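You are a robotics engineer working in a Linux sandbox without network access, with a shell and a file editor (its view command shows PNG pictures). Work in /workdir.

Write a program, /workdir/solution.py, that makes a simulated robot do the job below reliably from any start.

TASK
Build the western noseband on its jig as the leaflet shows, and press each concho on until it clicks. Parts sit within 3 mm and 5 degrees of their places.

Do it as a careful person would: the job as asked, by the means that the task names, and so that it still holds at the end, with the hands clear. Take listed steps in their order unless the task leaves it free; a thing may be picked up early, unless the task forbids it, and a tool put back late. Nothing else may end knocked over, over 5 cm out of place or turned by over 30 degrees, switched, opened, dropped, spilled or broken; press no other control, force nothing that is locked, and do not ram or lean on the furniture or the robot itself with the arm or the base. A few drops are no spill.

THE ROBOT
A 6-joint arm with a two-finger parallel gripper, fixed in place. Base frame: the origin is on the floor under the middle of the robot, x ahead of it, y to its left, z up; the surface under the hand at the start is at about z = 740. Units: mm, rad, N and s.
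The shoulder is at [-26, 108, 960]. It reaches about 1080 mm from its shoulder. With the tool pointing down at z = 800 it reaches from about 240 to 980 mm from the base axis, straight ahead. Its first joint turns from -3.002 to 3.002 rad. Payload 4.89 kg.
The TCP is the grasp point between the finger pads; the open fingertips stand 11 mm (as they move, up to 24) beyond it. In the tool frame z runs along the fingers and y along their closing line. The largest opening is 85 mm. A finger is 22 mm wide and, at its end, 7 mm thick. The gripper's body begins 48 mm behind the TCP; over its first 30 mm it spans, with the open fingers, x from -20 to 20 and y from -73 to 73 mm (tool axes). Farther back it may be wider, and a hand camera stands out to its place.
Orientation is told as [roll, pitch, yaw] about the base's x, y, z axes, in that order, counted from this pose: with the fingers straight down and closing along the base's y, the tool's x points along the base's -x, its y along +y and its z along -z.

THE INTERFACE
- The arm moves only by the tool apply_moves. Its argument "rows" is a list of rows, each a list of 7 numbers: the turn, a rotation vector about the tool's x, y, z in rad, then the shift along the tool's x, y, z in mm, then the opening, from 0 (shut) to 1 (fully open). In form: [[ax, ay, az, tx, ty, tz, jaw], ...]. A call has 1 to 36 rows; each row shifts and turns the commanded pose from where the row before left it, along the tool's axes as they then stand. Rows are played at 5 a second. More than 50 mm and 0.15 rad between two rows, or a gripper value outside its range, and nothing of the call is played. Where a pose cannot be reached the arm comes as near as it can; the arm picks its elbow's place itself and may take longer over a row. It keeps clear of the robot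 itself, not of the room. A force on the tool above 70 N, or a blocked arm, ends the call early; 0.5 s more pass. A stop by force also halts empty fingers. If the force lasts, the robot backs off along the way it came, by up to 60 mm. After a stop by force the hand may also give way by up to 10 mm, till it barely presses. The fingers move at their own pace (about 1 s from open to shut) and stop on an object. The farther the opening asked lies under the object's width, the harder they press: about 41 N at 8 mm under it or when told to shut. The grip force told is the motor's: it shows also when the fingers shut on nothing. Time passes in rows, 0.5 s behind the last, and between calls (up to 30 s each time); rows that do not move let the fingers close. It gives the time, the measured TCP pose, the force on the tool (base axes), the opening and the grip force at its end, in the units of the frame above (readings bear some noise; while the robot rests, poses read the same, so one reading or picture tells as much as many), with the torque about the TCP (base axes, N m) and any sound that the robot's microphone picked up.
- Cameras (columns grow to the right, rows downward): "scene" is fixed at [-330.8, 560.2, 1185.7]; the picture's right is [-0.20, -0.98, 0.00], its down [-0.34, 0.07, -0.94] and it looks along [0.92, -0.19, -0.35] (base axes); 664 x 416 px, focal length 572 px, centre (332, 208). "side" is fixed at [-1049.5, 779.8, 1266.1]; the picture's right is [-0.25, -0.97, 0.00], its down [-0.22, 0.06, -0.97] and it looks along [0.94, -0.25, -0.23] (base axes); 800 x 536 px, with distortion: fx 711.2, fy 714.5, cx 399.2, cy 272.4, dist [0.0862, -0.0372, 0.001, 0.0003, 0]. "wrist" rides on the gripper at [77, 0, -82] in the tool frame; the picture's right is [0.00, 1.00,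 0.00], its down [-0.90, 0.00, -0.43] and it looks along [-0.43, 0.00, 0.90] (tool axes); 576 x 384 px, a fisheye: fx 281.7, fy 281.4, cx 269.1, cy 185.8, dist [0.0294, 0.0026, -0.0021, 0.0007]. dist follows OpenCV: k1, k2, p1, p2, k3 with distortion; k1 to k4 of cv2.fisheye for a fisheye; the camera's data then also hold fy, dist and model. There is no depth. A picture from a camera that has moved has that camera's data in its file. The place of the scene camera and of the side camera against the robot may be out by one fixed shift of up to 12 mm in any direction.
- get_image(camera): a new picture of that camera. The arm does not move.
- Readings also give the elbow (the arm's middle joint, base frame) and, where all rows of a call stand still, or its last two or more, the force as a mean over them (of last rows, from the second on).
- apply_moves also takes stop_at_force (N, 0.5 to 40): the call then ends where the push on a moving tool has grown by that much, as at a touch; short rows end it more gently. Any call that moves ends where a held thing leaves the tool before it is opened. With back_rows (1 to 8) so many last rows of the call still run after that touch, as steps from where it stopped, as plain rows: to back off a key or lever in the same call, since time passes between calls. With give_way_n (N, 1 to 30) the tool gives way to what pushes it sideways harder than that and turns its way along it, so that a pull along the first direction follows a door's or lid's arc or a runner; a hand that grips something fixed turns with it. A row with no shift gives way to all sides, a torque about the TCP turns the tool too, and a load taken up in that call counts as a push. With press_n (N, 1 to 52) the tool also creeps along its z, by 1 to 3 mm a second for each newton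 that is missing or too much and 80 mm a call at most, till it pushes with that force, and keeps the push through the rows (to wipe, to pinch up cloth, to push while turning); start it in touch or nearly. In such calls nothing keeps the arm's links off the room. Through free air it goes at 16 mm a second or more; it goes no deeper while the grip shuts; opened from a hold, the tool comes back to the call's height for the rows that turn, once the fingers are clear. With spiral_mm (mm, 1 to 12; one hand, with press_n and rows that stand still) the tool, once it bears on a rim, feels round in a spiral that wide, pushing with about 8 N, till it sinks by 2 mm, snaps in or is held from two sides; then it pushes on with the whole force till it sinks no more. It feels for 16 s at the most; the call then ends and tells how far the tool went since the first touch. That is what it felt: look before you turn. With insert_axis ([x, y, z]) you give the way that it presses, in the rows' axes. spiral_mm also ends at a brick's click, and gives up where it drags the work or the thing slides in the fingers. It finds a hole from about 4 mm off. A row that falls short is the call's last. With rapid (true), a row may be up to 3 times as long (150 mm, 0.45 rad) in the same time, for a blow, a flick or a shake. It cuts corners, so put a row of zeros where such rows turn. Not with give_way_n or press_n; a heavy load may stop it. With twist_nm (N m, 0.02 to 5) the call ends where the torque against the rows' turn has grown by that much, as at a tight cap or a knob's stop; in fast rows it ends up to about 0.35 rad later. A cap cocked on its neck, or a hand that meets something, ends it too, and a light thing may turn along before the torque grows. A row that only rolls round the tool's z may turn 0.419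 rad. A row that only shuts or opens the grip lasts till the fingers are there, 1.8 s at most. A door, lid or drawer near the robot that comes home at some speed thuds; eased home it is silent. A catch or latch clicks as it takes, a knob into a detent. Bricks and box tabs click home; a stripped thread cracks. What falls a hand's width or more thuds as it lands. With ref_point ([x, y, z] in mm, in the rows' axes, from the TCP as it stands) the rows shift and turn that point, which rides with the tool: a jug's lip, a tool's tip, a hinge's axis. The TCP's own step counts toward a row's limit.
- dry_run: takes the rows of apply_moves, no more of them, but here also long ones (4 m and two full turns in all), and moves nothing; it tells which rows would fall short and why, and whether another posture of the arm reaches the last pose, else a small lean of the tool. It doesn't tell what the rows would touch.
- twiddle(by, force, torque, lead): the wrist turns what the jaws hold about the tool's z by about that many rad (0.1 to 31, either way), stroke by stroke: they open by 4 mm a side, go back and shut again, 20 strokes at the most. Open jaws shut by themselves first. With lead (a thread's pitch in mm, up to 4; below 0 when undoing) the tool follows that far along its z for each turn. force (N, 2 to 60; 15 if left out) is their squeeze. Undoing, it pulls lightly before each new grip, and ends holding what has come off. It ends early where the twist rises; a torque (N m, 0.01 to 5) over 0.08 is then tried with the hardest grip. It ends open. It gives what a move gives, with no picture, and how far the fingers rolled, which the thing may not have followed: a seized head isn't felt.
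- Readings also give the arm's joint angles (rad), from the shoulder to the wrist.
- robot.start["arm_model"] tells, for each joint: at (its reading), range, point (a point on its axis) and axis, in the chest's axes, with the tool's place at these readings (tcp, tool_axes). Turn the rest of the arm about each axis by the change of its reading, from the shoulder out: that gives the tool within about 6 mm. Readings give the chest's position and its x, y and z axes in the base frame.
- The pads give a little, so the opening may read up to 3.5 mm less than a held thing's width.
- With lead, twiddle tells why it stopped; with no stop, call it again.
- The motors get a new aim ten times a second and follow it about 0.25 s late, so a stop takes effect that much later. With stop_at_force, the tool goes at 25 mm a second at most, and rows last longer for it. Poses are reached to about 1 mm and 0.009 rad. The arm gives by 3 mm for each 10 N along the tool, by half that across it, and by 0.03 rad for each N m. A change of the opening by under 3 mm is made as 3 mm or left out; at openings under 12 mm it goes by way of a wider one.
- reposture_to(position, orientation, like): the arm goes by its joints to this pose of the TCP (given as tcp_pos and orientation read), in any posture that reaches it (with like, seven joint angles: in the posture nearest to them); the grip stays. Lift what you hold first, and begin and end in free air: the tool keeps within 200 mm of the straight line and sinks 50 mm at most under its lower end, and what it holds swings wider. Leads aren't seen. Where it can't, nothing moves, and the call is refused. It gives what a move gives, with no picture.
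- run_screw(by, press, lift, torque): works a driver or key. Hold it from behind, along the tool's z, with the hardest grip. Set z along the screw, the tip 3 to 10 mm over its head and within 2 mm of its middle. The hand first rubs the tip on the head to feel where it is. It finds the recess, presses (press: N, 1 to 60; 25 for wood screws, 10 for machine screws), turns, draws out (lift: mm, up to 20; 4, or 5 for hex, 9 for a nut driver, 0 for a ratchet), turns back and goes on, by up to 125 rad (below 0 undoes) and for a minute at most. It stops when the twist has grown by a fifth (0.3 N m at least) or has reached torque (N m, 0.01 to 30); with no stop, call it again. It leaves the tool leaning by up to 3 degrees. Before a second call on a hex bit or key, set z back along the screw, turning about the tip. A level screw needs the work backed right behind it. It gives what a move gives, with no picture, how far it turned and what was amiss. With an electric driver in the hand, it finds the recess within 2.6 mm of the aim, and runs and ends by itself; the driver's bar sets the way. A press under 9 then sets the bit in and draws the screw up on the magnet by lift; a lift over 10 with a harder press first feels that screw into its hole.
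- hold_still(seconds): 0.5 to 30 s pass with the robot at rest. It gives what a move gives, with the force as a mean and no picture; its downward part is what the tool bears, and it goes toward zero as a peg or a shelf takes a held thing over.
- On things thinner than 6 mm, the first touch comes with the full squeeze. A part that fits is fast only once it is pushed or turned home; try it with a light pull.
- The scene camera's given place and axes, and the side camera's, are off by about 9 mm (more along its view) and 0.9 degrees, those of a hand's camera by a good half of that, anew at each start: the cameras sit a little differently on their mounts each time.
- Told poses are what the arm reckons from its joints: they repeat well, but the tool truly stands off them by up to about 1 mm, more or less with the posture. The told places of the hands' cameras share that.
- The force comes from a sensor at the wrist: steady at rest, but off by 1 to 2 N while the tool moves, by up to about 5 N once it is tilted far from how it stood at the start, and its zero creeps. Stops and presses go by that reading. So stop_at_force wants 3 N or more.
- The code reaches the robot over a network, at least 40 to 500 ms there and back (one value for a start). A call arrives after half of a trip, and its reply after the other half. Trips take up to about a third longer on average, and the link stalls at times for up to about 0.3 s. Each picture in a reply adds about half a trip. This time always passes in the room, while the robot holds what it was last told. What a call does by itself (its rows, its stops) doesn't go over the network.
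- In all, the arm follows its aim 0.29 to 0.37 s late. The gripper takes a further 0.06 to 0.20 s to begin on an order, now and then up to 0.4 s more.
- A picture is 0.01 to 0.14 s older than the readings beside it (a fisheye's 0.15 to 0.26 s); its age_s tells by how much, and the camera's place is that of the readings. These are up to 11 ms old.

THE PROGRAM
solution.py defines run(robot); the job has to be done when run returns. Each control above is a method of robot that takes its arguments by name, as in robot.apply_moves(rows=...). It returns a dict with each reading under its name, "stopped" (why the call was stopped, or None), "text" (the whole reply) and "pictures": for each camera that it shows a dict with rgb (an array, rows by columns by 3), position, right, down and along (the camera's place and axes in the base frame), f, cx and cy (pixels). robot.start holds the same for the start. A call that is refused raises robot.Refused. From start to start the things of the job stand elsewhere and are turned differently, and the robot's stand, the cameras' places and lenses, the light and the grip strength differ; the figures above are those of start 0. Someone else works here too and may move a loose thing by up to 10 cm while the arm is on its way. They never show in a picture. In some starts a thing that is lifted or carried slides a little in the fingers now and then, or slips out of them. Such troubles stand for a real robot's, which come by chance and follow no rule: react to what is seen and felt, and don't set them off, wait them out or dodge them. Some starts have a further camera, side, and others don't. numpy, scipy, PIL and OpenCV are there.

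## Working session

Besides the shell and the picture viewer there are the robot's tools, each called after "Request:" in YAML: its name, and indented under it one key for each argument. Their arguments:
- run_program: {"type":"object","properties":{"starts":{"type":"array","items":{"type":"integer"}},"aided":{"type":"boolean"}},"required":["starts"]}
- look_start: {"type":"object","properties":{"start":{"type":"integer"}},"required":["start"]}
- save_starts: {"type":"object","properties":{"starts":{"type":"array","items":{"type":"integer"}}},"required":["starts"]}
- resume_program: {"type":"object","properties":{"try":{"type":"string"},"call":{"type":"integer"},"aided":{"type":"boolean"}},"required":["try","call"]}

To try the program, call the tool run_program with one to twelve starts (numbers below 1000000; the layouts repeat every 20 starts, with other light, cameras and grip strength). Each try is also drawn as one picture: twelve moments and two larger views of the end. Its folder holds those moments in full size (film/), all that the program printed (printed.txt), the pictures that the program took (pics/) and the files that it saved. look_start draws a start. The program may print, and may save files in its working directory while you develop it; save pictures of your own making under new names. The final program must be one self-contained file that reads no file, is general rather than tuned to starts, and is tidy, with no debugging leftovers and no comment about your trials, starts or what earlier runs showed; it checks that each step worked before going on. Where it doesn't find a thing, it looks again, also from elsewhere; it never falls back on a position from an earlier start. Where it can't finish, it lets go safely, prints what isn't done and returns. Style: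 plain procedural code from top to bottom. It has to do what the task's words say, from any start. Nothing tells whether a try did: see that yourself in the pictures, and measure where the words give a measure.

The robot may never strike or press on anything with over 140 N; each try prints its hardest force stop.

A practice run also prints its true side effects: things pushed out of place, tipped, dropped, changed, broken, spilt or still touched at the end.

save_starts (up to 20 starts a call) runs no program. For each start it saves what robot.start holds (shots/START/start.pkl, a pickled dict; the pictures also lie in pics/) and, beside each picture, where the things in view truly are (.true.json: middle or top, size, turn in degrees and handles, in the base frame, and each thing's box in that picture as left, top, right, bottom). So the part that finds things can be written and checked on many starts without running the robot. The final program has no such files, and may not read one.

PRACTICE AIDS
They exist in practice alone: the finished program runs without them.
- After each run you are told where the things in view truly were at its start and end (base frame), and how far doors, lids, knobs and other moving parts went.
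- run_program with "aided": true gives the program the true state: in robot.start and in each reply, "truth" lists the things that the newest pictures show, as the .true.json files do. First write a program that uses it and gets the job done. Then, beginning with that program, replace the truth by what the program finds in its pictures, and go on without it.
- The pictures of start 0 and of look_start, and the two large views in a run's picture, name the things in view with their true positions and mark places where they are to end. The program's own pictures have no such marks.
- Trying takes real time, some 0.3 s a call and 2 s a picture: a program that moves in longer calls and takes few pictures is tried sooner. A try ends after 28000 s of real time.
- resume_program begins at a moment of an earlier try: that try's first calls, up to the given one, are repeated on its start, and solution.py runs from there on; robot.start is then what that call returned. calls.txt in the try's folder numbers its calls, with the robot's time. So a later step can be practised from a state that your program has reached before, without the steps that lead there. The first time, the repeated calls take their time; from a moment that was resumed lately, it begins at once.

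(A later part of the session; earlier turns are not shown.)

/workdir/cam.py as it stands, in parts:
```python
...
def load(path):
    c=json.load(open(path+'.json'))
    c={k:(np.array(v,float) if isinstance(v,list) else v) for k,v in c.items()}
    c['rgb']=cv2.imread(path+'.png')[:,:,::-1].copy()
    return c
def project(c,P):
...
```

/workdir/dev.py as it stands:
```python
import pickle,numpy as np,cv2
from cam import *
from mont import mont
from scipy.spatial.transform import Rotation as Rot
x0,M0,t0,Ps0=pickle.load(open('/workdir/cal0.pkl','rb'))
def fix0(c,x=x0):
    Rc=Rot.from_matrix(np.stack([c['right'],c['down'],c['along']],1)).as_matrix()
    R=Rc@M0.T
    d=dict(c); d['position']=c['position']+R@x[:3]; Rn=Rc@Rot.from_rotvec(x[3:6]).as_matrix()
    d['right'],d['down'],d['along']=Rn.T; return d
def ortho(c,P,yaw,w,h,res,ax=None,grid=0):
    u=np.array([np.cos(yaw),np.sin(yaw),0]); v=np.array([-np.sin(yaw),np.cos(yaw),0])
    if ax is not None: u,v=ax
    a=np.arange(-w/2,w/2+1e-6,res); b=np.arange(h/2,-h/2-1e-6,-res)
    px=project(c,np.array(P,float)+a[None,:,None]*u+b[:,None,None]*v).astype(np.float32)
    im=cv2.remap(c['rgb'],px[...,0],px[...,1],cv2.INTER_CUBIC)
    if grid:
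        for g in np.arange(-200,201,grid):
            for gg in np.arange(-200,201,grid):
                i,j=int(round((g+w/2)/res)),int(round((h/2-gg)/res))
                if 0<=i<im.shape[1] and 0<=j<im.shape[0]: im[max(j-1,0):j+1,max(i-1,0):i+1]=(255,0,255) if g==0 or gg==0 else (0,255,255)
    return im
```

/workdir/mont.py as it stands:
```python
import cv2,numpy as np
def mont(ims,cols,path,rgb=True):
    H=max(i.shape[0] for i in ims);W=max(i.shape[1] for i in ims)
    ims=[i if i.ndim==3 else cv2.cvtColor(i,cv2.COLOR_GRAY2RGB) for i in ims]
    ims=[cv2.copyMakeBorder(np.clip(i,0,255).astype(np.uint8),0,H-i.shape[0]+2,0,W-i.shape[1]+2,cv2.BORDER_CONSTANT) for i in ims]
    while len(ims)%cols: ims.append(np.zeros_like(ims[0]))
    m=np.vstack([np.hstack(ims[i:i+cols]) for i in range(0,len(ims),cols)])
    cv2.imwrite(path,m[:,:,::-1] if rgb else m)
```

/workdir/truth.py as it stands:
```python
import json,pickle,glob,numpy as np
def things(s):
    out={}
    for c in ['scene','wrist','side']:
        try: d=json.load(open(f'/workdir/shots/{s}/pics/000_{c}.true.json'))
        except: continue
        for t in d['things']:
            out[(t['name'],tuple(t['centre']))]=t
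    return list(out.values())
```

View /workdir/v/a.png

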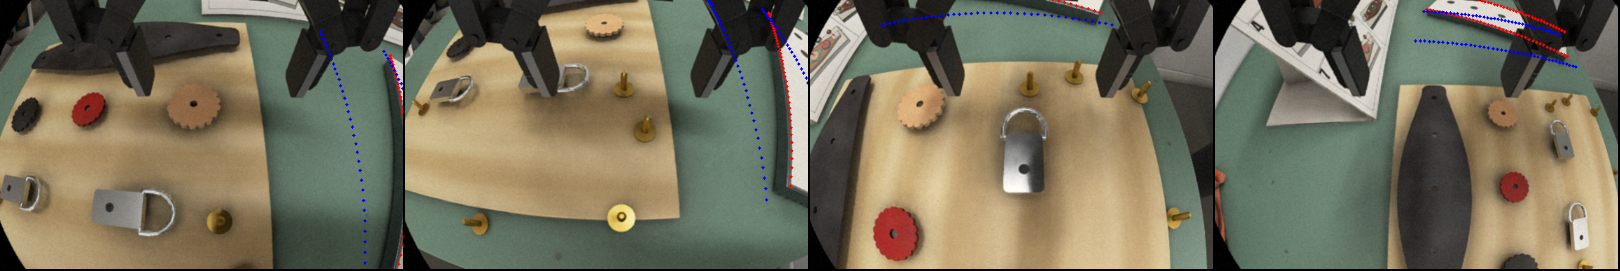

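View /workdir/v/b.png

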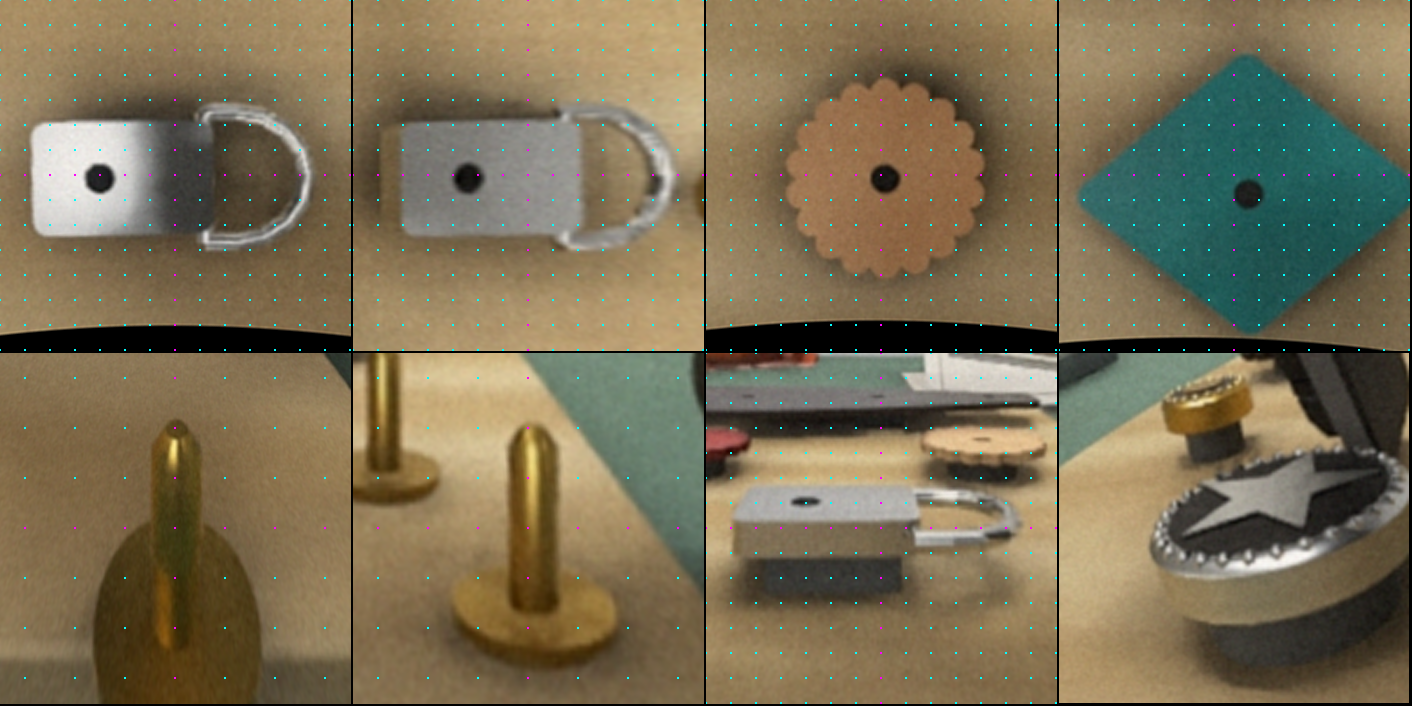

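```bash
cd /workdir && python3 -c "
from truth import *
for s in range(20):
    T=things(s); d=pickle.load(open(f'shots/{s}/start.pkl','rb'))
    r=lambda t:np.hypot(t['centre'][0]-60,t['centre'][1]); az=lambda t:np.degrees(np.arctan2(t['centre'][1],t['centre'][0]-60))
    far=sorted(T,key=r)[-2:]
    print(s,d['arm_model']['point'][0],[(t['name'][:9],round(r(t))) for t in far],'min',round(min(map(r,T))),'az',round(min(map(az,T))),round(max(map(az,T))),'lying',[(t['yaw'],t['tilt'],t['centre'][2]) for t in T if t['tilt']],d['pictures']['scene']['position'])
"
cat > lib1.py <<'E'
import numpy as np, cv2, pickle
from scipy.spatial.transform import Rotation as Rot
R0=np.diag([-1.,1.,-1.])
class S: pass
def rot_of(o): return Rot.from_euler('xyz',o).as_matrix()@R0
def down(yaw,tilt=0.): return Rot.from_euler('z',yaw).as_matrix()@Rot.from_euler('y',-tilt).as_matrix()@R0
def wrap(a,period=2*np.pi): return (a+period/2)%period-period/2
def heading(p): return np.arctan2(p[1]-S.axis[1],p[0]-S.axis[0])
def init(robot):
    S.robot=robot; r=S.r=robot.start; S.p=np.array(r['tcp_pos'],float); S.R=rot_of(r['orientation']); S.jaw=85.; S.log=[]
    S.axis=np.array(r['arm_model']['point'][0][:2]); S.yaw=r['orientation'][2]; S.tilt=0.
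def brief(r): return f"t {r['t']} {r['tcp_pos']} {r['orientation']} F {r['force']} T {r['wrist_torque']} w {r['gripper_width']} {r['grasp_force']}"
def extra(r): return [l for l in r['text'].split('\n') if l.split(':')[0] not in ('t','tcp_pos','orientation','force','wrist_torque','gripper_width','grasp_force','joint angles','elbow','chest position','chest axes',"joints allow a turn about the tool's z of",'mean force')]
def resync():
    S.p=np.array(S.r['tcp_pos'],float); S.R=rot_of(S.r['orientation'])
def go(p,yaw=None,tilt=None,jaw=None,step=45.,rest=0,**kw):
    p=np.array(p,float); tilt=S.tilt if tilt is None else tilt; jaw=S.jaw if jaw is None else jaw
    mid=heading(p)-0.2
    yaw=S.yaw if yaw is None else mid+wrap(yaw-mid)
    n=int(max(1,np.ceil(np.linalg.norm(p-S.p)/step),np.ceil(np.hypot(yaw-S.yaw,tilt-S.tilt)/0.13)))
    rows=[]; R=S.R
    for k in range(1,n+1):
        Rn=down(S.yaw+(yaw-S.yaw)*k/n,S.tilt+(tilt-S.tilt)*k/n)
        rows.append([*map(float,Rot.from_matrix(R.T@Rn).as_rotvec()),*map(float,R.T@(p-S.p)/n),jaw/85]); R=Rn
    rows+=[[0,0,0,0,0,0,jaw/85]]*rest
    p0=S.p
    for i in range(0,len(rows),36):
        r=S.r=S.robot.apply_moves(rows=rows[i:i+36],**kw)
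        if r['stopped']: break
    S.p,S.R,S.yaw,S.tilt,S.jaw=p,R,yaw,tilt,jaw
    if extra(r): print('   !',extra(r))
    if r['stopped'] and 'stop_at_force' in kw:
        d=(p-p0)/np.linalg.norm(p-p0); S.p=p0+d*(d@(r['tcp_pos']-p0))
    elif np.linalg.norm(p-r['tcp_pos'])>3 or 'press_n' in kw: print('resync',p,brief(r)); resync()
    return r
def snap(name,cam='wrist'):
    r=S.robot.get_image(camera=cam); c=r['pictures'][cam]
    S.log.append((name,dict(c),{k:v for k,v in S.r.items() if k!='pictures'}))
    return c
def save(): pickle.dump(S.log,open('log.pkl','wb'))
E
cat lib1.py > solution.py; cat >> solution.py <<'E'
def run(robot):
    init(robot)
    for rad,azs in ((560,(72,50,28,6)),(780,(8,26,44,62))):
        for az in np.radians(azs):
            go([S.axis[0]+rad*np.cos(az),rad*np.sin(az),940],az,rest=1); snap('sweep')
    save()
E
```

```text
0 [60.0, 0.0, 0.0] [('red roset', 867), ('tan stitc', 874)] min 507 az 5 70 lying [] [-330.8  560.2 1185.7]
1 [60.0, 0.0, 0.0] [('tan stitc', 906), ('black bac', 923)] min 669 az 16 78 lying [] [ 390.9  264.7 1859.5]
2 [60.0, 0.0, 0.0] [('tan stitc', 891), ('black bac', 923)] min 622 az 19 77 lying [(148.0, 109, 745.0)] [ 411.   339.6 1840.1]
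3 [60.0, 0.0, 0.0] [('red roset', 908), ('tan stitc', 928)] min 539 az 8 71 lying [(-72.0, 109, 745.0)] [ 386.6  174.9 1829.9]
4 [60.0, 0.0, 0.0] [('black bac', 810), ('tan stitc', 827)] min 532 az 10 81 lying [(78.0, 109, 745.0), (77.0, 109, 745.0)] [-193.2  605.1 1503.4]
5 [60.0, 0.0, 0.0] [('red roset', 875), ('tan stitc', 900)] min 564 az 10 74 lying [(176.0, 46, 752.0)] [ 487.6  140.9 1831.3]
6 [60.0, 0.0, 0.0] [('black bac', 859), ('tan stitc', 865)] min 590 az 12 77 lying [(76.0, 109, 745.0)] [ 399.   149.6 1834.3]
7 [60.0, 0.0, 0.0] [('red roset', 908), ('tan stitc', 928)] min 536 az 8 73 lying [(-46.0, 109, 745.0), (78.0, 109, 745.0)] [-246.1  464.6 1928.3]
8 [60.0, 0.0, 0.0] [('black bac', 906), ('tan stitc', 920)] min 636 az 13 78 lying [(-47.0, 109, 745.0)] [ 314.6  138.3 1812.9]
9 [60.0, 0.0, 0.0] [('red roset', 872), ('tan stitc', 898)] min 582 az 9 73 lying [] [ 274.5  151.5 1818.5]
10 [60.0, 0.0, 0.0] [('red roset', 843), ('tan stitc', 857)] min 498 az 7 70 lying [(164.0, 36, 752.0)] [ 465.9   92.3 1826.3]
11 [60.0, 0.0, 0.0] [('red roset', 819), ('tan stitc', 826)] min 458 az 2 76 lying [(-115.0, 46, 752.0)] [-263.   499.2 1413.4]
12 [60.0, 0.0, 0.0] [('tan stitc', 851), ('black bac', 875)] min 606 az 15 83 lying [(-49.0, 109, 745.0), (-165.0, 109, 745.0)] [ 374.1  271.6 1839.1]
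13 [60.0, 0.0, 0.0] [('tan stitc', 763), ('black bac', 764)] min 507 az 10 81 lying [(124.0, 109, 745.0)] [-335.   425.9 1464.1]
14 [60.0, 0.0, 0.0] [('red roset', 813), ('tan stitc', 842)] min 559 az 10 79 lying [] [-211.6  797.4 1440.8]
15 [60.0, 0.0, 0.0] [('tan stitc', 807), ('black bac', 829)] min 595 az 13 87 lying [(-43.0, 44, 752.0)] [-455.   428.1 1161.5]
16 [60.0, 0.0, 0.0] [('red roset', 914), ('tan stitc', 942)] min 600 az 11 71 lying [(-49.0, 109, 745.0)] [-174.9  670.8 1401.2]
17 [60.0, 0.0, 0.0] [('black ros', 820), ('black bac', 849)] min 602 az 16 88 lying [] [-433.2  768.4 1149.2]
18 [60.0, 0.0, 0.0] [('red roset', 838), ('tan stitc', 860)] min 535 az 9 80 lying [(142.0, 109, 745.0)] [-258.9  479.  1474.4]
19 [60.0, 0.0, 0.0] [('red roset', 836), ('tan stitc', 856)] min 527 az 8 78 lying [] [ 486.2  213.4 1879.2]
```

Request:
run_program:
  starts: [1,2,3,4,5,6,7,8,9,10,11,12]

```text
start 1: the program ran to its end; ended at 20 s after 16 calls; force stops 0; side effects: none; picture: runs/005_start1/film.png
truly, at the start (base frame, mm): noseband jig middle [605.0, 562.0, 750.0], turned -45.0 degrees; rivet post middle [201.0, 691.0, 750.0], turned 1.0 degrees; rivet post middle [245.0, 786.0, 759.0], turned -67.0 degrees; rivet post middle [311.0, 693.0, 759.0], turned -60.0 degrees; rivet post middle [332.0, 611.0, 759.0], turned -108.0 degrees; rivet post middle [380.0, 615.0, 759.0], turned -180.0 degrees; black backing strap middle [448.0, 837.0, 760.0], turned -45.0 degrees; tan stitched strap middle [888.0, 367.0, 760.0], turned -48.0 degrees; turquoise diamond middle [824.0, 310.0, 759.0], turned -48.0 degrees; black rosette middle [322.0, 841.0, 759.0], turned -45.0 degrees; black rosette middle [759.0, 383.0, 759.0], turned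 -48.0 degrees; red rosette middle [387.0, 776.0, 759.0], turned -45.0 degrees; red rosette middle [889.0, 237.0, 759.0], turned -48.0 degrees; natural rosette middle [452.0, 711.0, 759.0], turned -45.0 degrees; dee clip middle [295.0, 757.0, 761.0], turned -45.0 degrees; dee clip middle [373.0, 679.0, 761.0], turned -45.0 degrees
truly, at the end (base frame, mm): noseband jig middle [605.0, 562.0, 750.0], turned -45.0 degrees; rivet post middle [201.0, 691.0, 750.0], turned 1.0 degrees; rivet post middle [245.0, 786.0, 759.0], turned -67.0 degrees; rivet post middle [311.0, 693.0, 759.0], turned -60.0 degrees; rivet post middle [332.0, 611.0, 759.0], turned -108.0 degrees; rivet post middle [380.0, 615.0, 759.0], turned -180.0 degrees; black backing strap middle [448.0, 837.0, 760.0], turned -45.0 degrees; tan stitched strap middle [888.0, 367.0, 760.0], turned -48.0 degrees; turquoise diamond middle [824.0, 310.0, 759.0], turned -48.0 degrees; black rosette middle [322.0, 841.0, 759.0], turned -45.0 degrees; black rosette middle [759.0, 383.0, 759.0], turned -48.0 degrees; red rosette middle [387.0, 776.0, 759.0], turned -45.0 degrees; red rosette middle [889.0, 237.0, 759.0], turned -48.0 degrees; natural rosette middle [452.0, 711.0, 759.0], turned -45.0 degrees; dee clip middle [295.0, 757.0, 761.0], turned -45.0 degrees; dee clip middle [373.0, 679.0, 761.0], turned -45.0 degrees

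start 2: the program ran to its end; ended at 22 s after 16 calls; force stops 0; side effects: none; picture: runs/005_start2/film.png
truly, at the start (base frame, mm): noseband jig middle [593.0, 501.0, 750.0], turned 36.0 degrees; rivet post middle [244.0, 640.0, 745.0], turned 148.0 degrees; rivet post middle [224.0, 726.0, 759.0], turned 28.0 degrees; rivet post middle [331.0, 560.0, 750.0], turned 18.0 degrees; rivet post middle [317.0, 649.0, 759.0], turned -172.0 degrees; rivet post middle [289.0, 701.0, 759.0], turned -147.0 degrees; black backing strap middle [448.0, 837.0, 760.0], turned -45.0 degrees; tan stitched strap middle [854.0, 405.0, 760.0], turned -44.0 degrees; turquoise diamond middle [794.0, 343.0, 759.0], turned -44.0 degrees; black rosette middle [322.0, 841.0, 759.0], turned -45.0 degrees; black rosette middle [724.0, 412.0, 759.0], turned -44.0 degrees; red rosette middle [387.0, 776.0, 759.0], turned -45.0 degrees; red rosette middle [865.0, 275.0, 759.0], turned -44.0 degrees; natural rosette middle [452.0, 711.0, 759.0], turned -45.0 degrees; dee clip middle [295.0, 757.0, 761.0], turned -45.0 degrees; dee clip middle [373.0, 679.0, 761.0], turned -45.0 degrees
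truly, at the end (base frame, mm): noseband jig middle [593.0, 501.0, 750.0], turned 36.0 degrees; rivet post middle [244.0, 640.0, 745.0], turned 148.0 degrees; rivet post middle [224.0, 726.0, 759.0], turned 28.0 degrees; rivet post middle [331.0, 560.0, 750.0], turned 18.0 degrees; rivet post middle [317.0, 649.0, 759.0], turned -172.0 degrees; rivet post middle [289.0, 701.0, 759.0], turned -147.0 degrees; black backing strap middle [448.0, 837.0, 760.0], turned -45.0 degrees; tan stitched strap middle [854.0, 405.0, 760.0], turned -44.0 degrees; turquoise diamond middle [794.0, 343.0, 759.0], turned -44.0 degrees; black rosette middle [322.0, 841.0, 759.0], turned -45.0 degrees; black rosette middle [724.0, 412.0, 759.0], turned -44.0 degrees; red rosette middle [387.0, 776.0, 759.0], turned -45.0 degrees; red rosette middle [865.0, 275.0, 759.0], turned -44.0 degrees; natural rosette middle [452.0, 711.0, 759.0], turned -45.0 degrees; dee clip middle [295.0, 757.0, 761.0], turned -45.0 degrees; dee clip middle [373.0, 679.0, 761.0], turned -45.0 degrees

start 3: the program ran to its end; ended at 23 s after 16 calls; force stops 0; side effects: none; picture: runs/005_start3/film.png
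truly, at the start (base frame, mm): noseband jig middle [668.0, 351.0, 750.0], turned -115.0 degrees; rivet post middle [322.0, 500.0, 750.0], turned -70.0 degrees; rivet post middle [367.0, 443.0, 745.0], turned -72.0 degrees; rivet post middle [272.0, 605.0, 759.0], turned -113.0 degrees; rivet post middle [470.0, 468.0, 759.0], turned 143.0 degrees; rivet post middle [412.0, 496.0, 759.0], turned -80.0 degrees; black backing strap middle [518.0, 695.0, 760.0], turned -45.0 degrees; tan stitched strap middle [950.0, 264.0, 760.0], turned -45.0 degrees; turquoise diamond middle [889.0, 203.0, 759.0], turned -45.0 degrees; black rosette middle [392.0, 699.0, 759.0], turned -45.0 degrees; black rosette middle [820.0, 272.0, 759.0], turned -45.0 degrees; red rosette middle [458.0, 634.0, 759.0], turned -45.0 degrees; red rosette middle [958.0, 134.0, 759.0], turned -45.0 degrees; natural rosette middle [523.0, 569.0, 759.0], turned -45.0 degrees; dee clip middle [366.0, 616.0, 761.0], turned -45.0 degrees; dee clip middle [443.0, 538.0, 761.0], turned -45.0 degrees
truly, at the end (base frame, mm): noseband jig middle [668.0, 351.0, 750.0], turned -115.0 degrees; rivet post middle [322.0, 500.0, 750.0], turned -70.0 degrees; rivet post middle [367.0, 443.0, 745.0], turned -72.0 degrees; rivet post middle [272.0, 605.0, 759.0], turned -113.0 degrees; rivet post middle [470.0, 468.0, 759.0], turned 143.0 degrees; rivet post middle [412.0, 496.0, 759.0], turned -80.0 degrees; black backing strap middle [518.0, 695.0, 760.0], turned -45.0 degrees; tan stitched strap middle [950.0, 264.0, 760.0], turned -45.0 degrees; turquoise diamond middle [889.0, 203.0, 759.0], turned -45.0 degrees; black rosette middle [392.0, 699.0, 759.0], turned -45.0 degrees; black rosette middle [820.0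, 272.0, 759.0], turned -45.0 degrees; red rosette middle [458.0, 634.0, 759.0], turned -45.0 degrees; red rosette middle [958.0, 134.0, 759.0], turned -45.0 degrees; natural rosette middle [523.0, 569.0, 759.0], turned -45.0 degrees; dee clip middle [366.0, 616.0, 761.0], turned -45.0 degrees; dee clip middle [443.0, 538.0, 761.0], turned -45.0 degrees

start 4: the program ran to its end; ended at 22 s after 16 calls; force stops 0; side effects: none; picture: runs/005_start4/film.png
truly, at the start (base frame, mm): noseband jig middle [596.0, 383.0, 750.0], turned 51.0 degrees; rivet post middle [154.0, 589.0, 745.0], turned 78.0 degrees; rivet post middle [361.0, 515.0, 759.0], turned 33.0 degrees; rivet post middle [248.0, 498.0, 745.0], turned 77.0 degrees; rivet post middle [211.0, 672.0, 759.0], turned -140.0 degrees; rivet post middle [279.0, 593.0, 759.0], turned -164.0 degrees; black backing strap middle [412.0, 730.0, 760.0], turned -45.0 degrees; tan stitched strap middle [840.0, 274.0, 760.0], turned -45.0 degrees; turquoise diamond middle [779.0, 214.0, 759.0], turned -45.0 degrees; black rosette middle [286.0, 735.0, 759.0], turned -45.0 degrees; black rosette middle [710.0, 283.0, 759.0], turned -45.0 degrees; red rosette middle [351.0, 670.0, 759.0], turned -45.0 degrees; red rosette middle [849.0, 144.0, 759.0], turned -45.0 degrees; natural rosette middle [416.0, 605.0, 759.0], turned -45.0 degrees; dee clip middle [260.0, 651.0, 761.0], turned -45.0 degrees; dee clip middle [337.0, 573.0, 761.0], turned -45.0 degrees
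truly, at the end (base frame, mm): noseband jig middle [596.0, 383.0, 750.0], turned 51.0 degrees; rivet post middle [154.0, 589.0, 745.0], turned 78.0 degrees; rivet post middle [361.0, 515.0, 759.0], turned 33.0 degrees; rivet post middle [248.0, 498.0, 745.0], turned 77.0 degrees; rivet post middle [211.0, 672.0, 759.0], turned -140.0 degrees; rivet post middle [279.0, 593.0, 759.0], turned -164.0 degrees; black backing strap middle [412.0, 730.0, 760.0], turned -45.0 degrees; tan stitched strap middle [840.0, 274.0, 760.0], turned -45.0 degrees; turquoise diamond middle [779.0, 214.0, 759.0], turned -45.0 degrees; black rosette middle [286.0, 735.0, 759.0], turned -45.0 degrees; black rosette middle [710.0, 283.0, 759.0], turned -45.0 degrees; red rosette middle [351.0, 670.0, 759.0], turned -45.0 degrees; red rosette middle [849.0, 144.0, 759.0], turned -45.0 degrees; natural rosette middle [416.0, 605.0, 759.0], turned -45.0 degrees; dee clip middle [260.0, 651.0, 761.0], turned -45.0 degrees; dee clip middle [337.0, 573.0, 761.0], turned -45.0 degrees

start 5: the program ran to its end; ended at 19 s after 16 calls; force stops 0; side effects: none; picture: runs/005_start5/film.png
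truly, at the start (base frame, mm): noseband jig middle [640.0, 456.0, 750.0], turned -45.0 degrees; rivet post middle [227.0, 598.0, 752.0], turned 176.0 degrees; rivet post middle [327.0, 497.0, 750.0], turned -166.0 degrees; rivet post middle [304.0, 542.0, 759.0], turned 74.0 degrees; rivet post middle [441.0, 512.0, 759.0], turned -86.0 degrees; rivet post middle [266.0, 669.0, 759.0], turned -100.0 degrees; black backing strap middle [483.0, 730.0, 760.0], turned -45.0 degrees; tan stitched strap middle [917.0, 276.0, 760.0], turned -46.0 degrees; turquoise diamond middle [855.0, 217.0, 759.0], turned -46.0 degrees; black rosette middle [357.0, 735.0, 759.0], turned -45.0 degrees; black rosette middle [787.0, 288.0, 759.0], turned -46.0 degrees; red rosette middle [422.0, 670.0, 759.0], turned -45.0 degrees; red rosette middle [923.0, 146.0, 759.0], turned -46.0 degrees; natural rosette middle [487.0, 605.0, 759.0], turned -45.0 degrees; dee clip middle [330.0, 651.0, 761.0], turned -45.0 degrees; dee clip middle [408.0, 573.0, 761.0], turned -45.0 degrees
truly, at the end (base frame, mm): noseband jig middle [640.0, 456.0, 750.0], turned -45.0 degrees; rivet post middle [227.0, 598.0, 752.0], turned 176.0 degrees; rivet post middle [327.0, 497.0, 750.0], turned -166.0 degrees; rivet post middle [304.0, 542.0, 759.0], turned 74.0 degrees; rivet post middle [441.0, 512.0, 759.0], turned -86.0 degrees; rivet post middle [266.0, 669.0, 759.0], turned -100.0 degrees; black backing strap middle [483.0, 730.0, 760.0], turned -45.0 degrees; tan stitched strap middle [917.0, 276.0, 760.0], turned -46.0 degrees; turquoise diamond middle [855.0, 217.0, 759.0], turned -46.0 degrees; black rosette middle [357.0, 735.0, 759.0], turned -45.0 degrees; black rosette middle [787.0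, 288.0, 759.0], turned -46.0 degrees; red rosette middle [422.0, 670.0, 759.0], turned -45.0 degrees; red rosette middle [923.0, 146.0, 759.0], turned -46.0 degrees; natural rosette middle [487.0, 605.0, 759.0], turned -45.0 degrees; dee clip middle [330.0, 651.0, 761.0], turned -45.0 degrees; dee clip middle [408.0, 573.0, 761.0], turned -45.0 degrees

start 6: the program ran to its end; ended at 21 s after 16 calls; force stops 0; side effects: none; picture: runs/005_start6/film.png
truly, at the start (base frame, mm): noseband jig middle [605.0, 491.0, 750.0], turned -45.0 degrees; rivet post middle [210.0, 675.0, 759.0], turned -45.0 degrees; rivet post middle [355.0, 511.0, 759.0], turned -8.0 degrees; rivet post middle [202.0, 611.0, 745.0], turned 76.0 degrees; rivet post middle [267.0, 606.0, 759.0], turned 133.0 degrees; rivet post middle [231.0, 708.0, 759.0], turned 32.0 degrees; black backing strap middle [448.0, 766.0, 760.0], turned -45.0 degrees; tan stitched strap middle [870.0, 304.0, 760.0], turned -44.0 degrees; turquoise diamond middle [810.0, 243.0, 759.0], turned -44.0 degrees; black rosette middle [322.0, 770.0, 759.0], turned -45.0 degrees; black rosette middle [740.0, 312.0, 759.0], turned -44.0 degrees; red rosette middle [387.0, 705.0, 759.0], turned -45.0 degrees; red rosette middle [880.0, 174.0, 759.0], turned -44.0 degrees; natural rosette middle [452.0, 640.0, 759.0], turned -45.0 degrees; dee clip middle [295.0, 686.0, 761.0], turned -45.0 degrees; dee clip middle [373.0, 609.0, 761.0], turned -45.0 degrees
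truly, at the end (base frame, mm): noseband jig middle [605.0, 491.0, 750.0], turned -45.0 degrees; rivet post middle [210.0, 675.0, 759.0], turned -45.0 degrees; rivet post middle [355.0, 511.0, 759.0], turned -8.0 degrees; rivet post middle [202.0, 611.0, 745.0], turned 76.0 degrees; rivet post middle [267.0, 606.0, 759.0], turned 133.0 degrees; rivet post middle [231.0, 708.0, 759.0], turned 32.0 degrees; black backing strap middle [448.0, 766.0, 760.0], turned -45.0 degrees; tan stitched strap middle [870.0, 304.0, 760.0], turned -44.0 degrees; turquoise diamond middle [810.0, 243.0, 759.0], turned -44.0 degrees; black rosette middle [322.0, 770.0, 759.0], turned -45.0 degrees; black rosette middle [740.0, 312.0, 759.0], turned -44.0 degrees; red rosette middle [387.0, 705.0, 759.0], turned -45.0 degrees; red rosette middle [880.0, 174.0, 759.0], turned -44.0 degrees; natural rosette middle [452.0, 640.0, 759.0], turned -45.0 degrees; dee clip middle [295.0, 686.0, 761.0], turned -45.0 degrees; dee clip middle [373.0, 609.0, 761.0], turned -45.0 degrees

start 7: the program ran to its end; ended at 21 s after 16 calls; force stops 0; side effects: none; picture: runs/005_start7/film.png
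truly, at the start (base frame, mm): noseband jig middle [675.0, 421.0, 750.0], turned -45.0 degrees; rivet post middle [376.0, 433.0, 745.0], turned -46.0 degrees; rivet post middle [288.0, 535.0, 750.0], turned 57.0 degrees; rivet post middle [451.0, 458.0, 759.0], turned 45.0 degrees; rivet post middle [236.0, 578.0, 745.0], turned 78.0 degrees; rivet post middle [320.0, 561.0, 759.0], turned -176.0 degrees; black backing strap middle [518.0, 695.0, 760.0], turned -45.0 degrees; tan stitched strap middle [950.0, 264.0, 760.0], turned -45.0 degrees; turquoise diamond middle [889.0, 203.0, 759.0], turned -45.0 degrees; black rosette middle [392.0, 699.0, 759.0], turned -45.0 degrees; black rosette middle [820.0, 272.0, 759.0], turned -45.0 degrees; red rosette middle [458.0, 634.0, 759.0], turned -45.0 degrees; red rosette middle [958.0, 134.0, 759.0], turned -45.0 degrees; natural rosette middle [523.0, 569.0, 759.0], turned -45.0 degrees; dee clip middle [366.0, 616.0, 761.0], turned -45.0 degrees; dee clip middle [443.0, 538.0, 761.0], turned -45.0 degrees
truly, at the end (base frame, mm): noseband jig middle [675.0, 421.0, 750.0], turned -45.0 degrees; rivet post middle [376.0, 433.0, 745.0], turned -46.0 degrees; rivet post middle [288.0, 535.0, 750.0], turned 57.0 degrees; rivet post middle [451.0, 458.0, 759.0], turned 45.0 degrees; rivet post middle [236.0, 578.0, 745.0], turned 78.0 degrees; rivet post middle [320.0, 561.0, 759.0], turned -176.0 degrees; black backing strap middle [518.0, 695.0, 760.0], turned -45.0 degrees; tan stitched strap middle [950.0, 264.0, 760.0], turned -45.0 degrees; turquoise diamond middle [889.0, 203.0, 759.0], turned -45.0 degrees; black rosette middle [392.0, 699.0, 759.0], turned -45.0 degrees; black rosette middle [820.0, 272.0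, 759.0], turned -45.0 degrees; red rosette middle [458.0, 634.0, 759.0], turned -45.0 degrees; red rosette middle [958.0, 134.0, 759.0], turned -45.0 degrees; natural rosette middle [523.0, 569.0, 759.0], turned -45.0 degrees; dee clip middle [366.0, 616.0, 761.0], turned -45.0 degrees; dee clip middle [443.0, 538.0, 761.0], turned -45.0 degrees

start 8: the program ran to its end; ended at 22 s after 16 calls; force stops 0; side effects: none; picture: runs/005_start8/film.png
truly, at the start (base frame, mm): noseband jig middle [661.0, 483.0, 750.0], turned 46.0 degrees; rivet post middle [260.0, 624.0, 745.0], turned -47.0 degrees; rivet post middle [201.0, 691.0, 750.0], turned 57.0 degrees; rivet post middle [285.0, 708.0, 759.0], turned -153.0 degrees; rivet post middle [288.0, 605.0, 750.0], turned 52.0 degrees; rivet post middle [394.0, 541.0, 759.0], turned 23.0 degrees; black backing strap middle [483.0, 801.0, 760.0], turned -45.0 degrees; tan stitched strap middle [917.0, 335.0, 760.0], turned -43.0 degrees; turquoise diamond middle [858.0, 273.0, 759.0], turned -43.0 degrees; black rosette middle [357.0, 805.0, 759.0], turned -45.0 degrees; black rosette middle [787.0, 340.0, 759.0], turned -43.0 degrees; red rosette middle [422.0, 740.0, 759.0], turned -45.0 degrees; red rosette middle [929.0, 205.0, 759.0], turned -43.0 degrees; natural rosette middle [487.0, 675.0, 759.0], turned -45.0 degrees; dee clip middle [330.0, 722.0, 761.0], turned -45.0 degrees; dee clip middle [408.0, 644.0, 761.0], turned -45.0 degrees
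truly, at the end (base frame, mm): noseband jig middle [661.0, 483.0, 750.0], turned 46.0 degrees; rivet post middle [260.0, 624.0, 745.0], turned -47.0 degrees; rivet post middle [201.0, 691.0, 750.0], turned 57.0 degrees; rivet post middle [285.0, 708.0, 759.0], turned -153.0 degrees; rivet post middle [288.0, 605.0, 750.0], turned 52.0 degrees; rivet post middle [394.0, 541.0, 759.0], turned 23.0 degrees; black backing strap middle [483.0, 801.0, 760.0], turned -45.0 degrees; tan stitched strap middle [917.0, 335.0, 760.0], turned -43.0 degrees; turquoise diamond middle [858.0, 273.0, 759.0], turned -43.0 degrees; black rosette middle [357.0, 805.0, 759.0], turned -45.0 degrees; black rosette middle [787.0, 340.0, 759.0], turned -43.0 degrees; red rosette middle [422.0, 740.0, 759.0], turned -45.0 degrees; red rosette middle [929.0, 205.0, 759.0], turned -43.0 degrees; natural rosette middle [487.0, 675.0, 759.0], turned -45.0 degrees; dee clip middle [330.0, 722.0, 761.0], turned -45.0 degrees; dee clip middle [408.0, 644.0, 761.0], turned -45.0 degrees

start 9: the program ran to its end; ended at 24 s after 16 calls; force stops 0; side effects: none; picture: runs/005_start9/film.png
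truly, at the start (base frame, mm): noseband jig middle [640.0, 456.0, 750.0], turned -45.0 degrees; rivet post middle [325.0, 518.0, 759.0], turned 156.0 degrees; rivet post middle [272.0, 583.0, 759.0], turned 70.0 degrees; rivet post middle [262.0, 677.0, 759.0], turned 112.0 degrees; rivet post middle [383.0, 503.0, 759.0], turned -150.0 degrees; rivet post middle [358.0, 605.0, 759.0], turned 114.0 degrees; black backing strap middle [483.0, 730.0, 760.0], turned -45.0 degrees; tan stitched strap middle [919.0, 263.0, 760.0], turned -47.0 degrees; turquoise diamond middle [856.0, 205.0, 759.0], turned -47.0 degrees; black rosette middle [357.0, 735.0, 759.0], turned -45.0 degrees; black rosette middle [789.0, 277.0, 759.0], turned -47.0 degrees; red rosette middle [422.0, 670.0, 759.0], turned -45.0 degrees; red rosette middle [922.0, 133.0, 759.0], turned -47.0 degrees; natural rosette middle [487.0, 605.0, 759.0], turned -45.0 degrees; dee clip middle [330.0, 651.0, 761.0], turned -45.0 degrees; dee clip middle [408.0, 573.0, 761.0], turned -45.0 degrees
truly, at the end (base frame, mm): noseband jig middle [640.0, 456.0, 750.0], turned -45.0 degrees; rivet post middle [325.0, 518.0, 759.0], turned 156.0 degrees; rivet post middle [272.0, 583.0, 759.0], turned 70.0 degrees; rivet post middle [262.0, 677.0, 759.0], turned 112.0 degrees; rivet post middle [383.0, 503.0, 759.0], turned -150.0 degrees; rivet post middle [358.0, 605.0, 759.0], turned 114.0 degrees; black backing strap middle [483.0, 730.0, 760.0], turned -45.0 degrees; tan stitched strap middle [919.0, 263.0, 760.0], turned -47.0 degrees; turquoise diamond middle [856.0, 205.0, 759.0], turned -47.0 degrees; black rosette middle [357.0, 735.0, 759.0], turned -45.0 degrees; black rosette middle [789.0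, 277.0, 759.0], turned -47.0 degrees; red rosette middle [422.0, 670.0, 759.0], turned -45.0 degrees; red rosette middle [922.0, 133.0, 759.0], turned -47.0 degrees; natural rosette middle [487.0, 605.0, 759.0], turned -45.0 degrees; dee clip middle [330.0, 651.0, 761.0], turned -45.0 degrees; dee clip middle [408.0, 573.0, 761.0], turned -45.0 degrees

start 10: the program ran to its end; ended at 20 s after 16 calls; force stops 0; side effects: none; picture: runs/005_start10/film.png
truly, at the start (base frame, mm): noseband jig middle [607.0, 366.0, 750.0], turned -132.0 degrees; rivet post middle [270.0, 569.0, 759.0], turned -167.0 degrees; rivet post middle [348.0, 406.0, 752.0], turned 164.0 degrees; rivet post middle [361.0, 530.0, 759.0], turned 13.0 degrees; rivet post middle [411.0, 446.0, 759.0], turned 61.0 degrees; rivet post middle [316.0, 438.0, 750.0], turned 85.0 degrees; black backing strap middle [483.0, 660.0, 760.0], turned -45.0 degrees; tan stitched strap middle [883.0, 239.0, 760.0], turned -43.0 degrees; turquoise diamond middle [824.0, 176.0, 759.0], turned -43.0 degrees; black rosette middle [357.0, 664.0, 759.0], turned -45.0 degrees; black rosette middle [753.0, 243.0, 759.0], turned -43.0 degrees; red rosette middle [422.0, 599.0, 759.0], turned -45.0 degrees; red rosette middle [896.0, 109.0, 759.0], turned -43.0 degrees; natural rosette middle [487.0, 534.0, 759.0], turned -45.0 degrees; dee clip middle [330.0, 580.0, 761.0], turned -45.0 degrees; dee clip middle [408.0, 503.0, 761.0], turned -45.0 degrees
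truly, at the end (base frame, mm): noseband jig middle [607.0, 366.0, 750.0], turned -132.0 degrees; rivet post middle [270.0, 569.0, 759.0], turned -167.0 degrees; rivet post middle [348.0, 406.0, 752.0], turned 164.0 degrees; rivet post middle [361.0, 530.0, 759.0], turned 13.0 degrees; rivet post middle [411.0, 446.0, 759.0], turned 61.0 degrees; rivet post middle [316.0, 438.0, 750.0], turned 85.0 degrees; black backing strap middle [483.0, 660.0, 760.0], turned -45.0 degrees; tan stitched strap middle [883.0, 239.0, 760.0], turned -43.0 degrees; turquoise diamond middle [824.0, 176.0, 759.0], turned -43.0 degrees; black rosette middle [357.0, 664.0, 759.0], turned -45.0 degrees; black rosette middle [753.0, 243.0, 759.0], turned -43.0 degrees; red rosette middle [422.0, 599.0, 759.0], turned -45.0 degrees; red rosette middle [896.0, 109.0, 759.0], turned -43.0 degrees; natural rosette middle [487.0, 534.0, 759.0], turned -45.0 degrees; dee clip middle [330.0, 580.0, 761.0], turned -45.0 degrees; dee clip middle [408.0, 503.0, 761.0], turned -45.0 degrees

start 11: the program ran to its end; ended at 22 s after 16 calls; force stops 0; side effects: none; picture: runs/005_start11/film.png
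truly, at the start (base frame, mm): noseband jig middle [605.0, 350.0, 750.0], turned -45.0 degrees; rivet post middle [212.0, 467.0, 750.0], turned -65.0 degrees; rivet post middle [257.0, 427.0, 752.0], turned -115.0 degrees; rivet post middle [312.0, 473.0, 759.0], turned -9.0 degrees; rivet post middle [191.0, 515.0, 759.0], turned 115.0 degrees; rivet post middle [290.0, 396.0, 750.0], turned -171.0 degrees; black backing strap middle [448.0, 624.0, 760.0], turned -45.0 degrees; tan stitched strap middle [870.0, 164.0, 760.0], turned -45.0 degrees; turquoise diamond middle [809.0, 103.0, 759.0], turned -45.0 degrees; black rosette middle [322.0, 629.0, 759.0], turned -45.0 degrees; black rosette middle [740.0, 173.0, 759.0], turned -45.0 degrees; red rosette middle [387.0, 564.0, 759.0], turned -45.0 degrees; red rosette middle [878.0, 34.0, 759.0], turned -45.0 degrees; natural rosette middle [452.0, 499.0, 759.0], turned -45.0 degrees; dee clip middle [295.0, 545.0, 761.0], turned -45.0 degrees; dee clip middle [373.0, 467.0, 761.0], turned -45.0 degrees
truly, at the end (base frame, mm): noseband jig middle [605.0, 350.0, 750.0], turned -45.0 degrees; rivet post middle [212.0, 467.0, 750.0], turned -65.0 degrees; rivet post middle [257.0, 427.0, 752.0], turned -115.0 degrees; rivet post middle [312.0, 473.0, 759.0], turned -9.0 degrees; rivet post middle [191.0, 515.0, 759.0], turned 115.0 degrees; rivet post middle [290.0, 396.0, 750.0], turned -171.0 degrees; black backing strap middle [448.0, 624.0, 760.0], turned -45.0 degrees; tan stitched strap middle [870.0, 164.0, 760.0], turned -45.0 degrees; turquoise diamond middle [809.0, 103.0, 759.0], turned -45.0 degrees; black rosette middle [322.0, 629.0, 759.0], turned -45.0 degrees; black rosette middle [740.0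, 173.0, 759.0], turned -45.0 degrees; red rosette middle [387.0, 564.0, 759.0], turned -45.0 degrees; red rosette middle [878.0, 34.0, 759.0], turned -45.0 degrees; natural rosette middle [452.0, 499.0, 759.0], turned -45.0 degrees; dee clip middle [295.0, 545.0, 761.0], turned -45.0 degrees; dee clip middle [373.0, 467.0, 761.0], turned -45.0 degrees

start 12: the program ran to its end; ended at 28 s after 16 calls; force stops 0; side effects: none; picture: runs/005_start12/film.png
truly, at the start (base frame, mm): noseband jig middle [553.0, 499.0, 750.0], turned -125.0 degrees; rivet post middle [139.0, 673.0, 745.0], turned -49.0 degrees; rivet post middle [219.0, 638.0, 759.0], turned 51.0 degrees; rivet post middle [373.0, 588.0, 759.0], turned -161.0 degrees; rivet post middle [218.0, 709.0, 759.0], turned -53.0 degrees; rivet post middle [234.0, 580.0, 745.0], turned -165.0 degrees; black backing strap middle [412.0, 801.0, 760.0], turned -45.0 degrees; tan stitched strap middle [841.0, 337.0, 760.0], turned -47.0 degrees; turquoise diamond middle [777.0, 279.0, 759.0], turned -47.0 degrees; black rosette middle [286.0, 805.0, 759.0], turned -45.0 degrees; black rosette middle [711.0, 351.0, 759.0], turned -47.0 degrees; red rosette middle [351.0, 740.0, 759.0], turned -45.0 degrees; red rosette middle [844.0, 207.0, 759.0], turned -47.0 degrees; natural rosette middle [416.0, 675.0, 759.0], turned -45.0 degrees; dee clip middle [260.0, 722.0, 761.0], turned -45.0 degrees; dee clip middle [337.0, 644.0, 761.0], turned -45.0 degrees
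truly, at the end (base frame, mm): noseband jig middle [553.0, 499.0, 750.0], turned -125.0 degrees; rivet post middle [139.0, 673.0, 745.0], turned -49.0 degrees; rivet post middle [219.0, 638.0, 759.0], turned 51.0 degrees; rivet post middle [373.0, 588.0, 759.0], turned -161.0 degrees; rivet post middle [218.0, 709.0, 759.0], turned -53.0 degrees; rivet post middle [234.0, 580.0, 745.0], turned -165.0 degrees; black backing strap middle [412.0, 801.0, 760.0], turned -45.0 degrees; tan stitched strap middle [841.0, 337.0, 760.0], turned -47.0 degrees; turquoise diamond middle [777.0, 279.0, 759.0], turned -47.0 degrees; black rosette middle [286.0, 805.0, 759.0], turned -45.0 degrees; black rosette middle [711.0, 351.0, 759.0], turned -47.0 degrees; red rosette middle [351.0, 740.0, 759.0], turned -45.0 degrees; red rosette middle [844.0, 207.0, 759.0], turned -47.0 degrees; natural rosette middle [416.0, 675.0, 759.0], turned -45.0 degrees; dee clip middle [260.0, 722.0, 761.0], turned -45.0 degrees; dee clip middle [337.0, 644.0, 761.0], turned -45.0 degrees
```

```bash
cd /workdir; ls runs
```

```text
002_start0
003_start0
004_start0
005_start1
005_start10
005_start11
005_start12
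005_start2
005_start3
005_start4
005_start5
005_start6
005_start7
005_start8
005_start9
```

```bash
cd /workdir
python3 -c "
from dev import *
from truth import things
ims=[]
for s in (1,2,4,5,7,8,10,11,12):
    L=pickle.load(open(f'runs/005_start{s}/log.pkl','rb'))
    ims.append(cv2.resize(L[1][1]['rgb'][::-1,::-1],None,fx=.7,fy=.7,interpolation=cv2.INTER_AREA))
for s in (3,6,9):
    L=pickle.load(open(f'runs/005_start{s}/log.pkl','rb'))
    ims.append(cv2.resize(L[4][1]['rgb'][::-1,::-1],None,fx=.7,fy=.7,interpolation=cv2.INTER_AREA))
mont(ims,4,'v/a.png')
"
```

```text
(no output)
```

View /workdir/v/a.png

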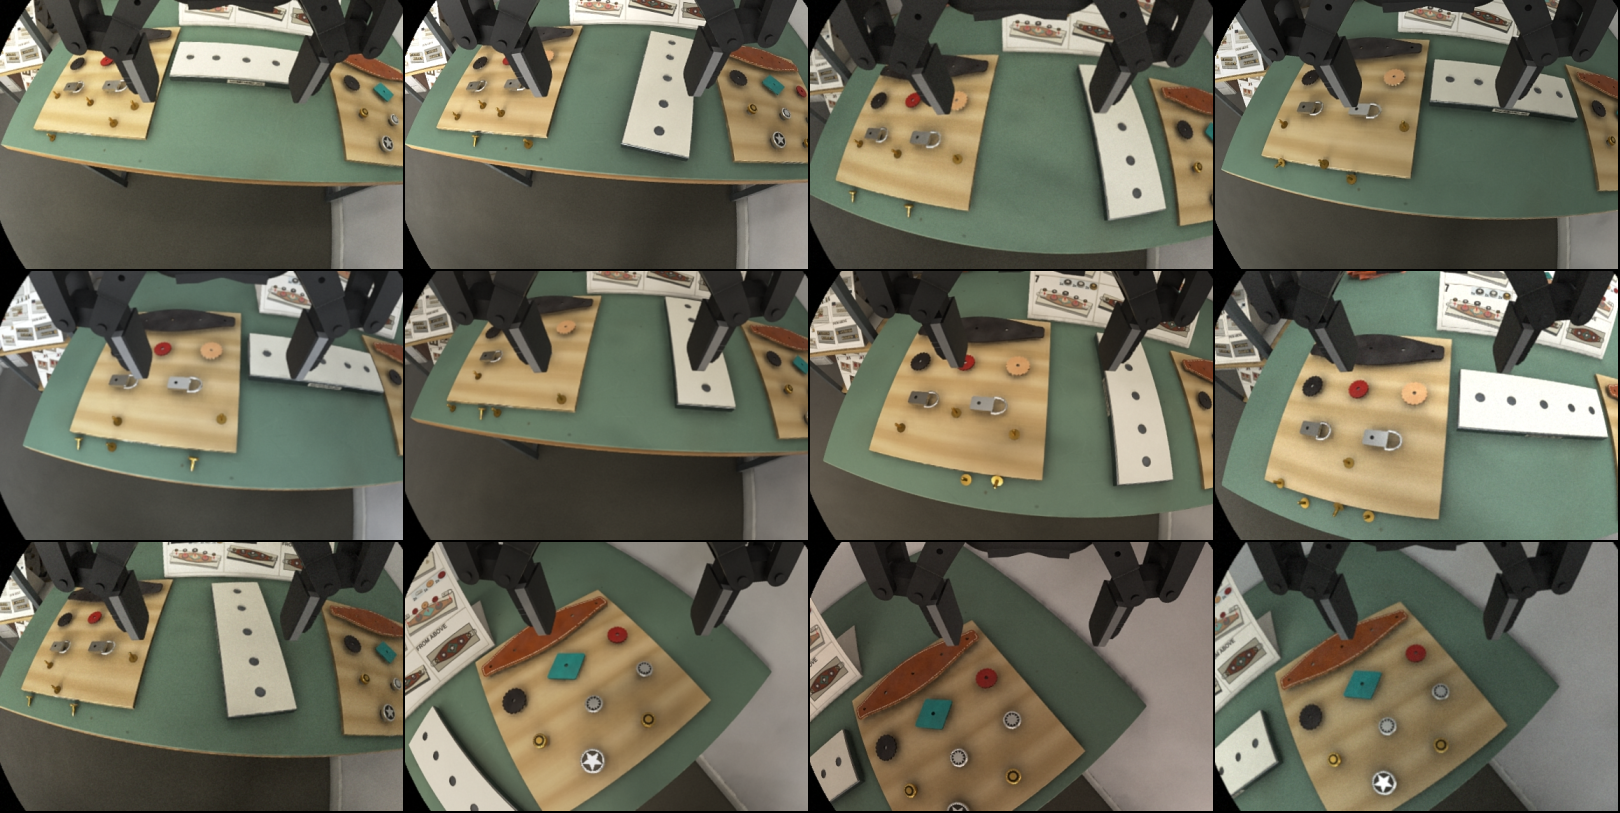

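```bash
cd /workdir && cat > stats.py <<'E'
from dev import *
from truth import things
np.set_printoptions(linewidth=200,suppress=True)
def samp(L,P,off):
    out=[]
    for n,c,r in L:
        px=project(c,P+off)
        if px[:,0].min()<60 or px[:,0].max()>500 or px[:,1].min()<5 or px[:,1].max()>225: continue
        out.append(np.median(c['rgb'][px[:,1].astype(int),px[:,0].astype(int)],0))
    return np.array(out)
ring=lambda r:np.array([[r*np.cos(a),r*np.sin(a),0] for a in np.arange(0,6.28,.2)])
A={}
for s in range(1,13):
    L=pickle.load(open(f'runs/005_start{s}/log.pkl','rb')); T=things(s)
    d={}
    for t in T:
        n=t['name']; P=np.array(t['centre']); P[2]=760
        if 'post' in n or 'dee' in n: continue
        d.setdefault(n,[]).extend(samp(L,P,ring(25 if 'jig' in n or 'strap' in n else 9)))
        if n in('red rosette',): d.setdefault('wood',[]).extend(samp(L,P-[0,0,11],ring(33)))
        if 'strap' in n:
            y=np.radians(t['yaw']); d.setdefault('table',[]).extend(samp(L,P+[0,0,-20]+175*np.array([np.cos(y),np.sin(y),0])*(1 if 'tan' in n else -1)-120*np.array([-np.sin(y),np.cos(y),0]),ring(8)))
    w=np.median(d['noseband jig'],0); print(s,'white',w,np.array(d['noseband jig'])[:,1])
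    for k,v in d.items():
        for c in v: A.setdefault(k,[]).append([*np.log(c/w)[[0,2]]-np.log(c/w)[1],np.log(c/w).mean(),*np.log(c[[0,2]]/c[1])])
for k,v in A.items():
    v=np.array(v); print(k.ljust(20),len(v),'mean',v.mean(0).round(2),'min',v.min(0).round(2),'max',v.max(0).round(2))
E
python3 stats.py
```

```text
1 white [237.5 233.  215.5] [233.]
2 white [203.75 198.   178.5 ] [193.5 202.5]
3 white [189.75 182.   163.75] [181. 183.]
numpy/_core/fromnumeric.py:3860: RuntimeWarning: Mean of empty slice.
  return _methods._mean(a, axis=axis, dtype=dtype,
numpy/_core/_methods.py:144: RuntimeWarning: invalid value encountered in scalar divide
  ret = ret.dtype.type(ret / rcount)
Traceback (most recent call last):
  File "/workdir/stats.py", line 23, in <module>
    w=np.median(d['noseband jig'],0); print(s,'white',w,np.array(d['noseband jig'])[:,1])
                                                        ~~~~~~~~~~~~~~~~~~~~~~~~~~~^^^^^
IndexError: too many indices for array: array is 1-dimensional, but 2 were indexed
```

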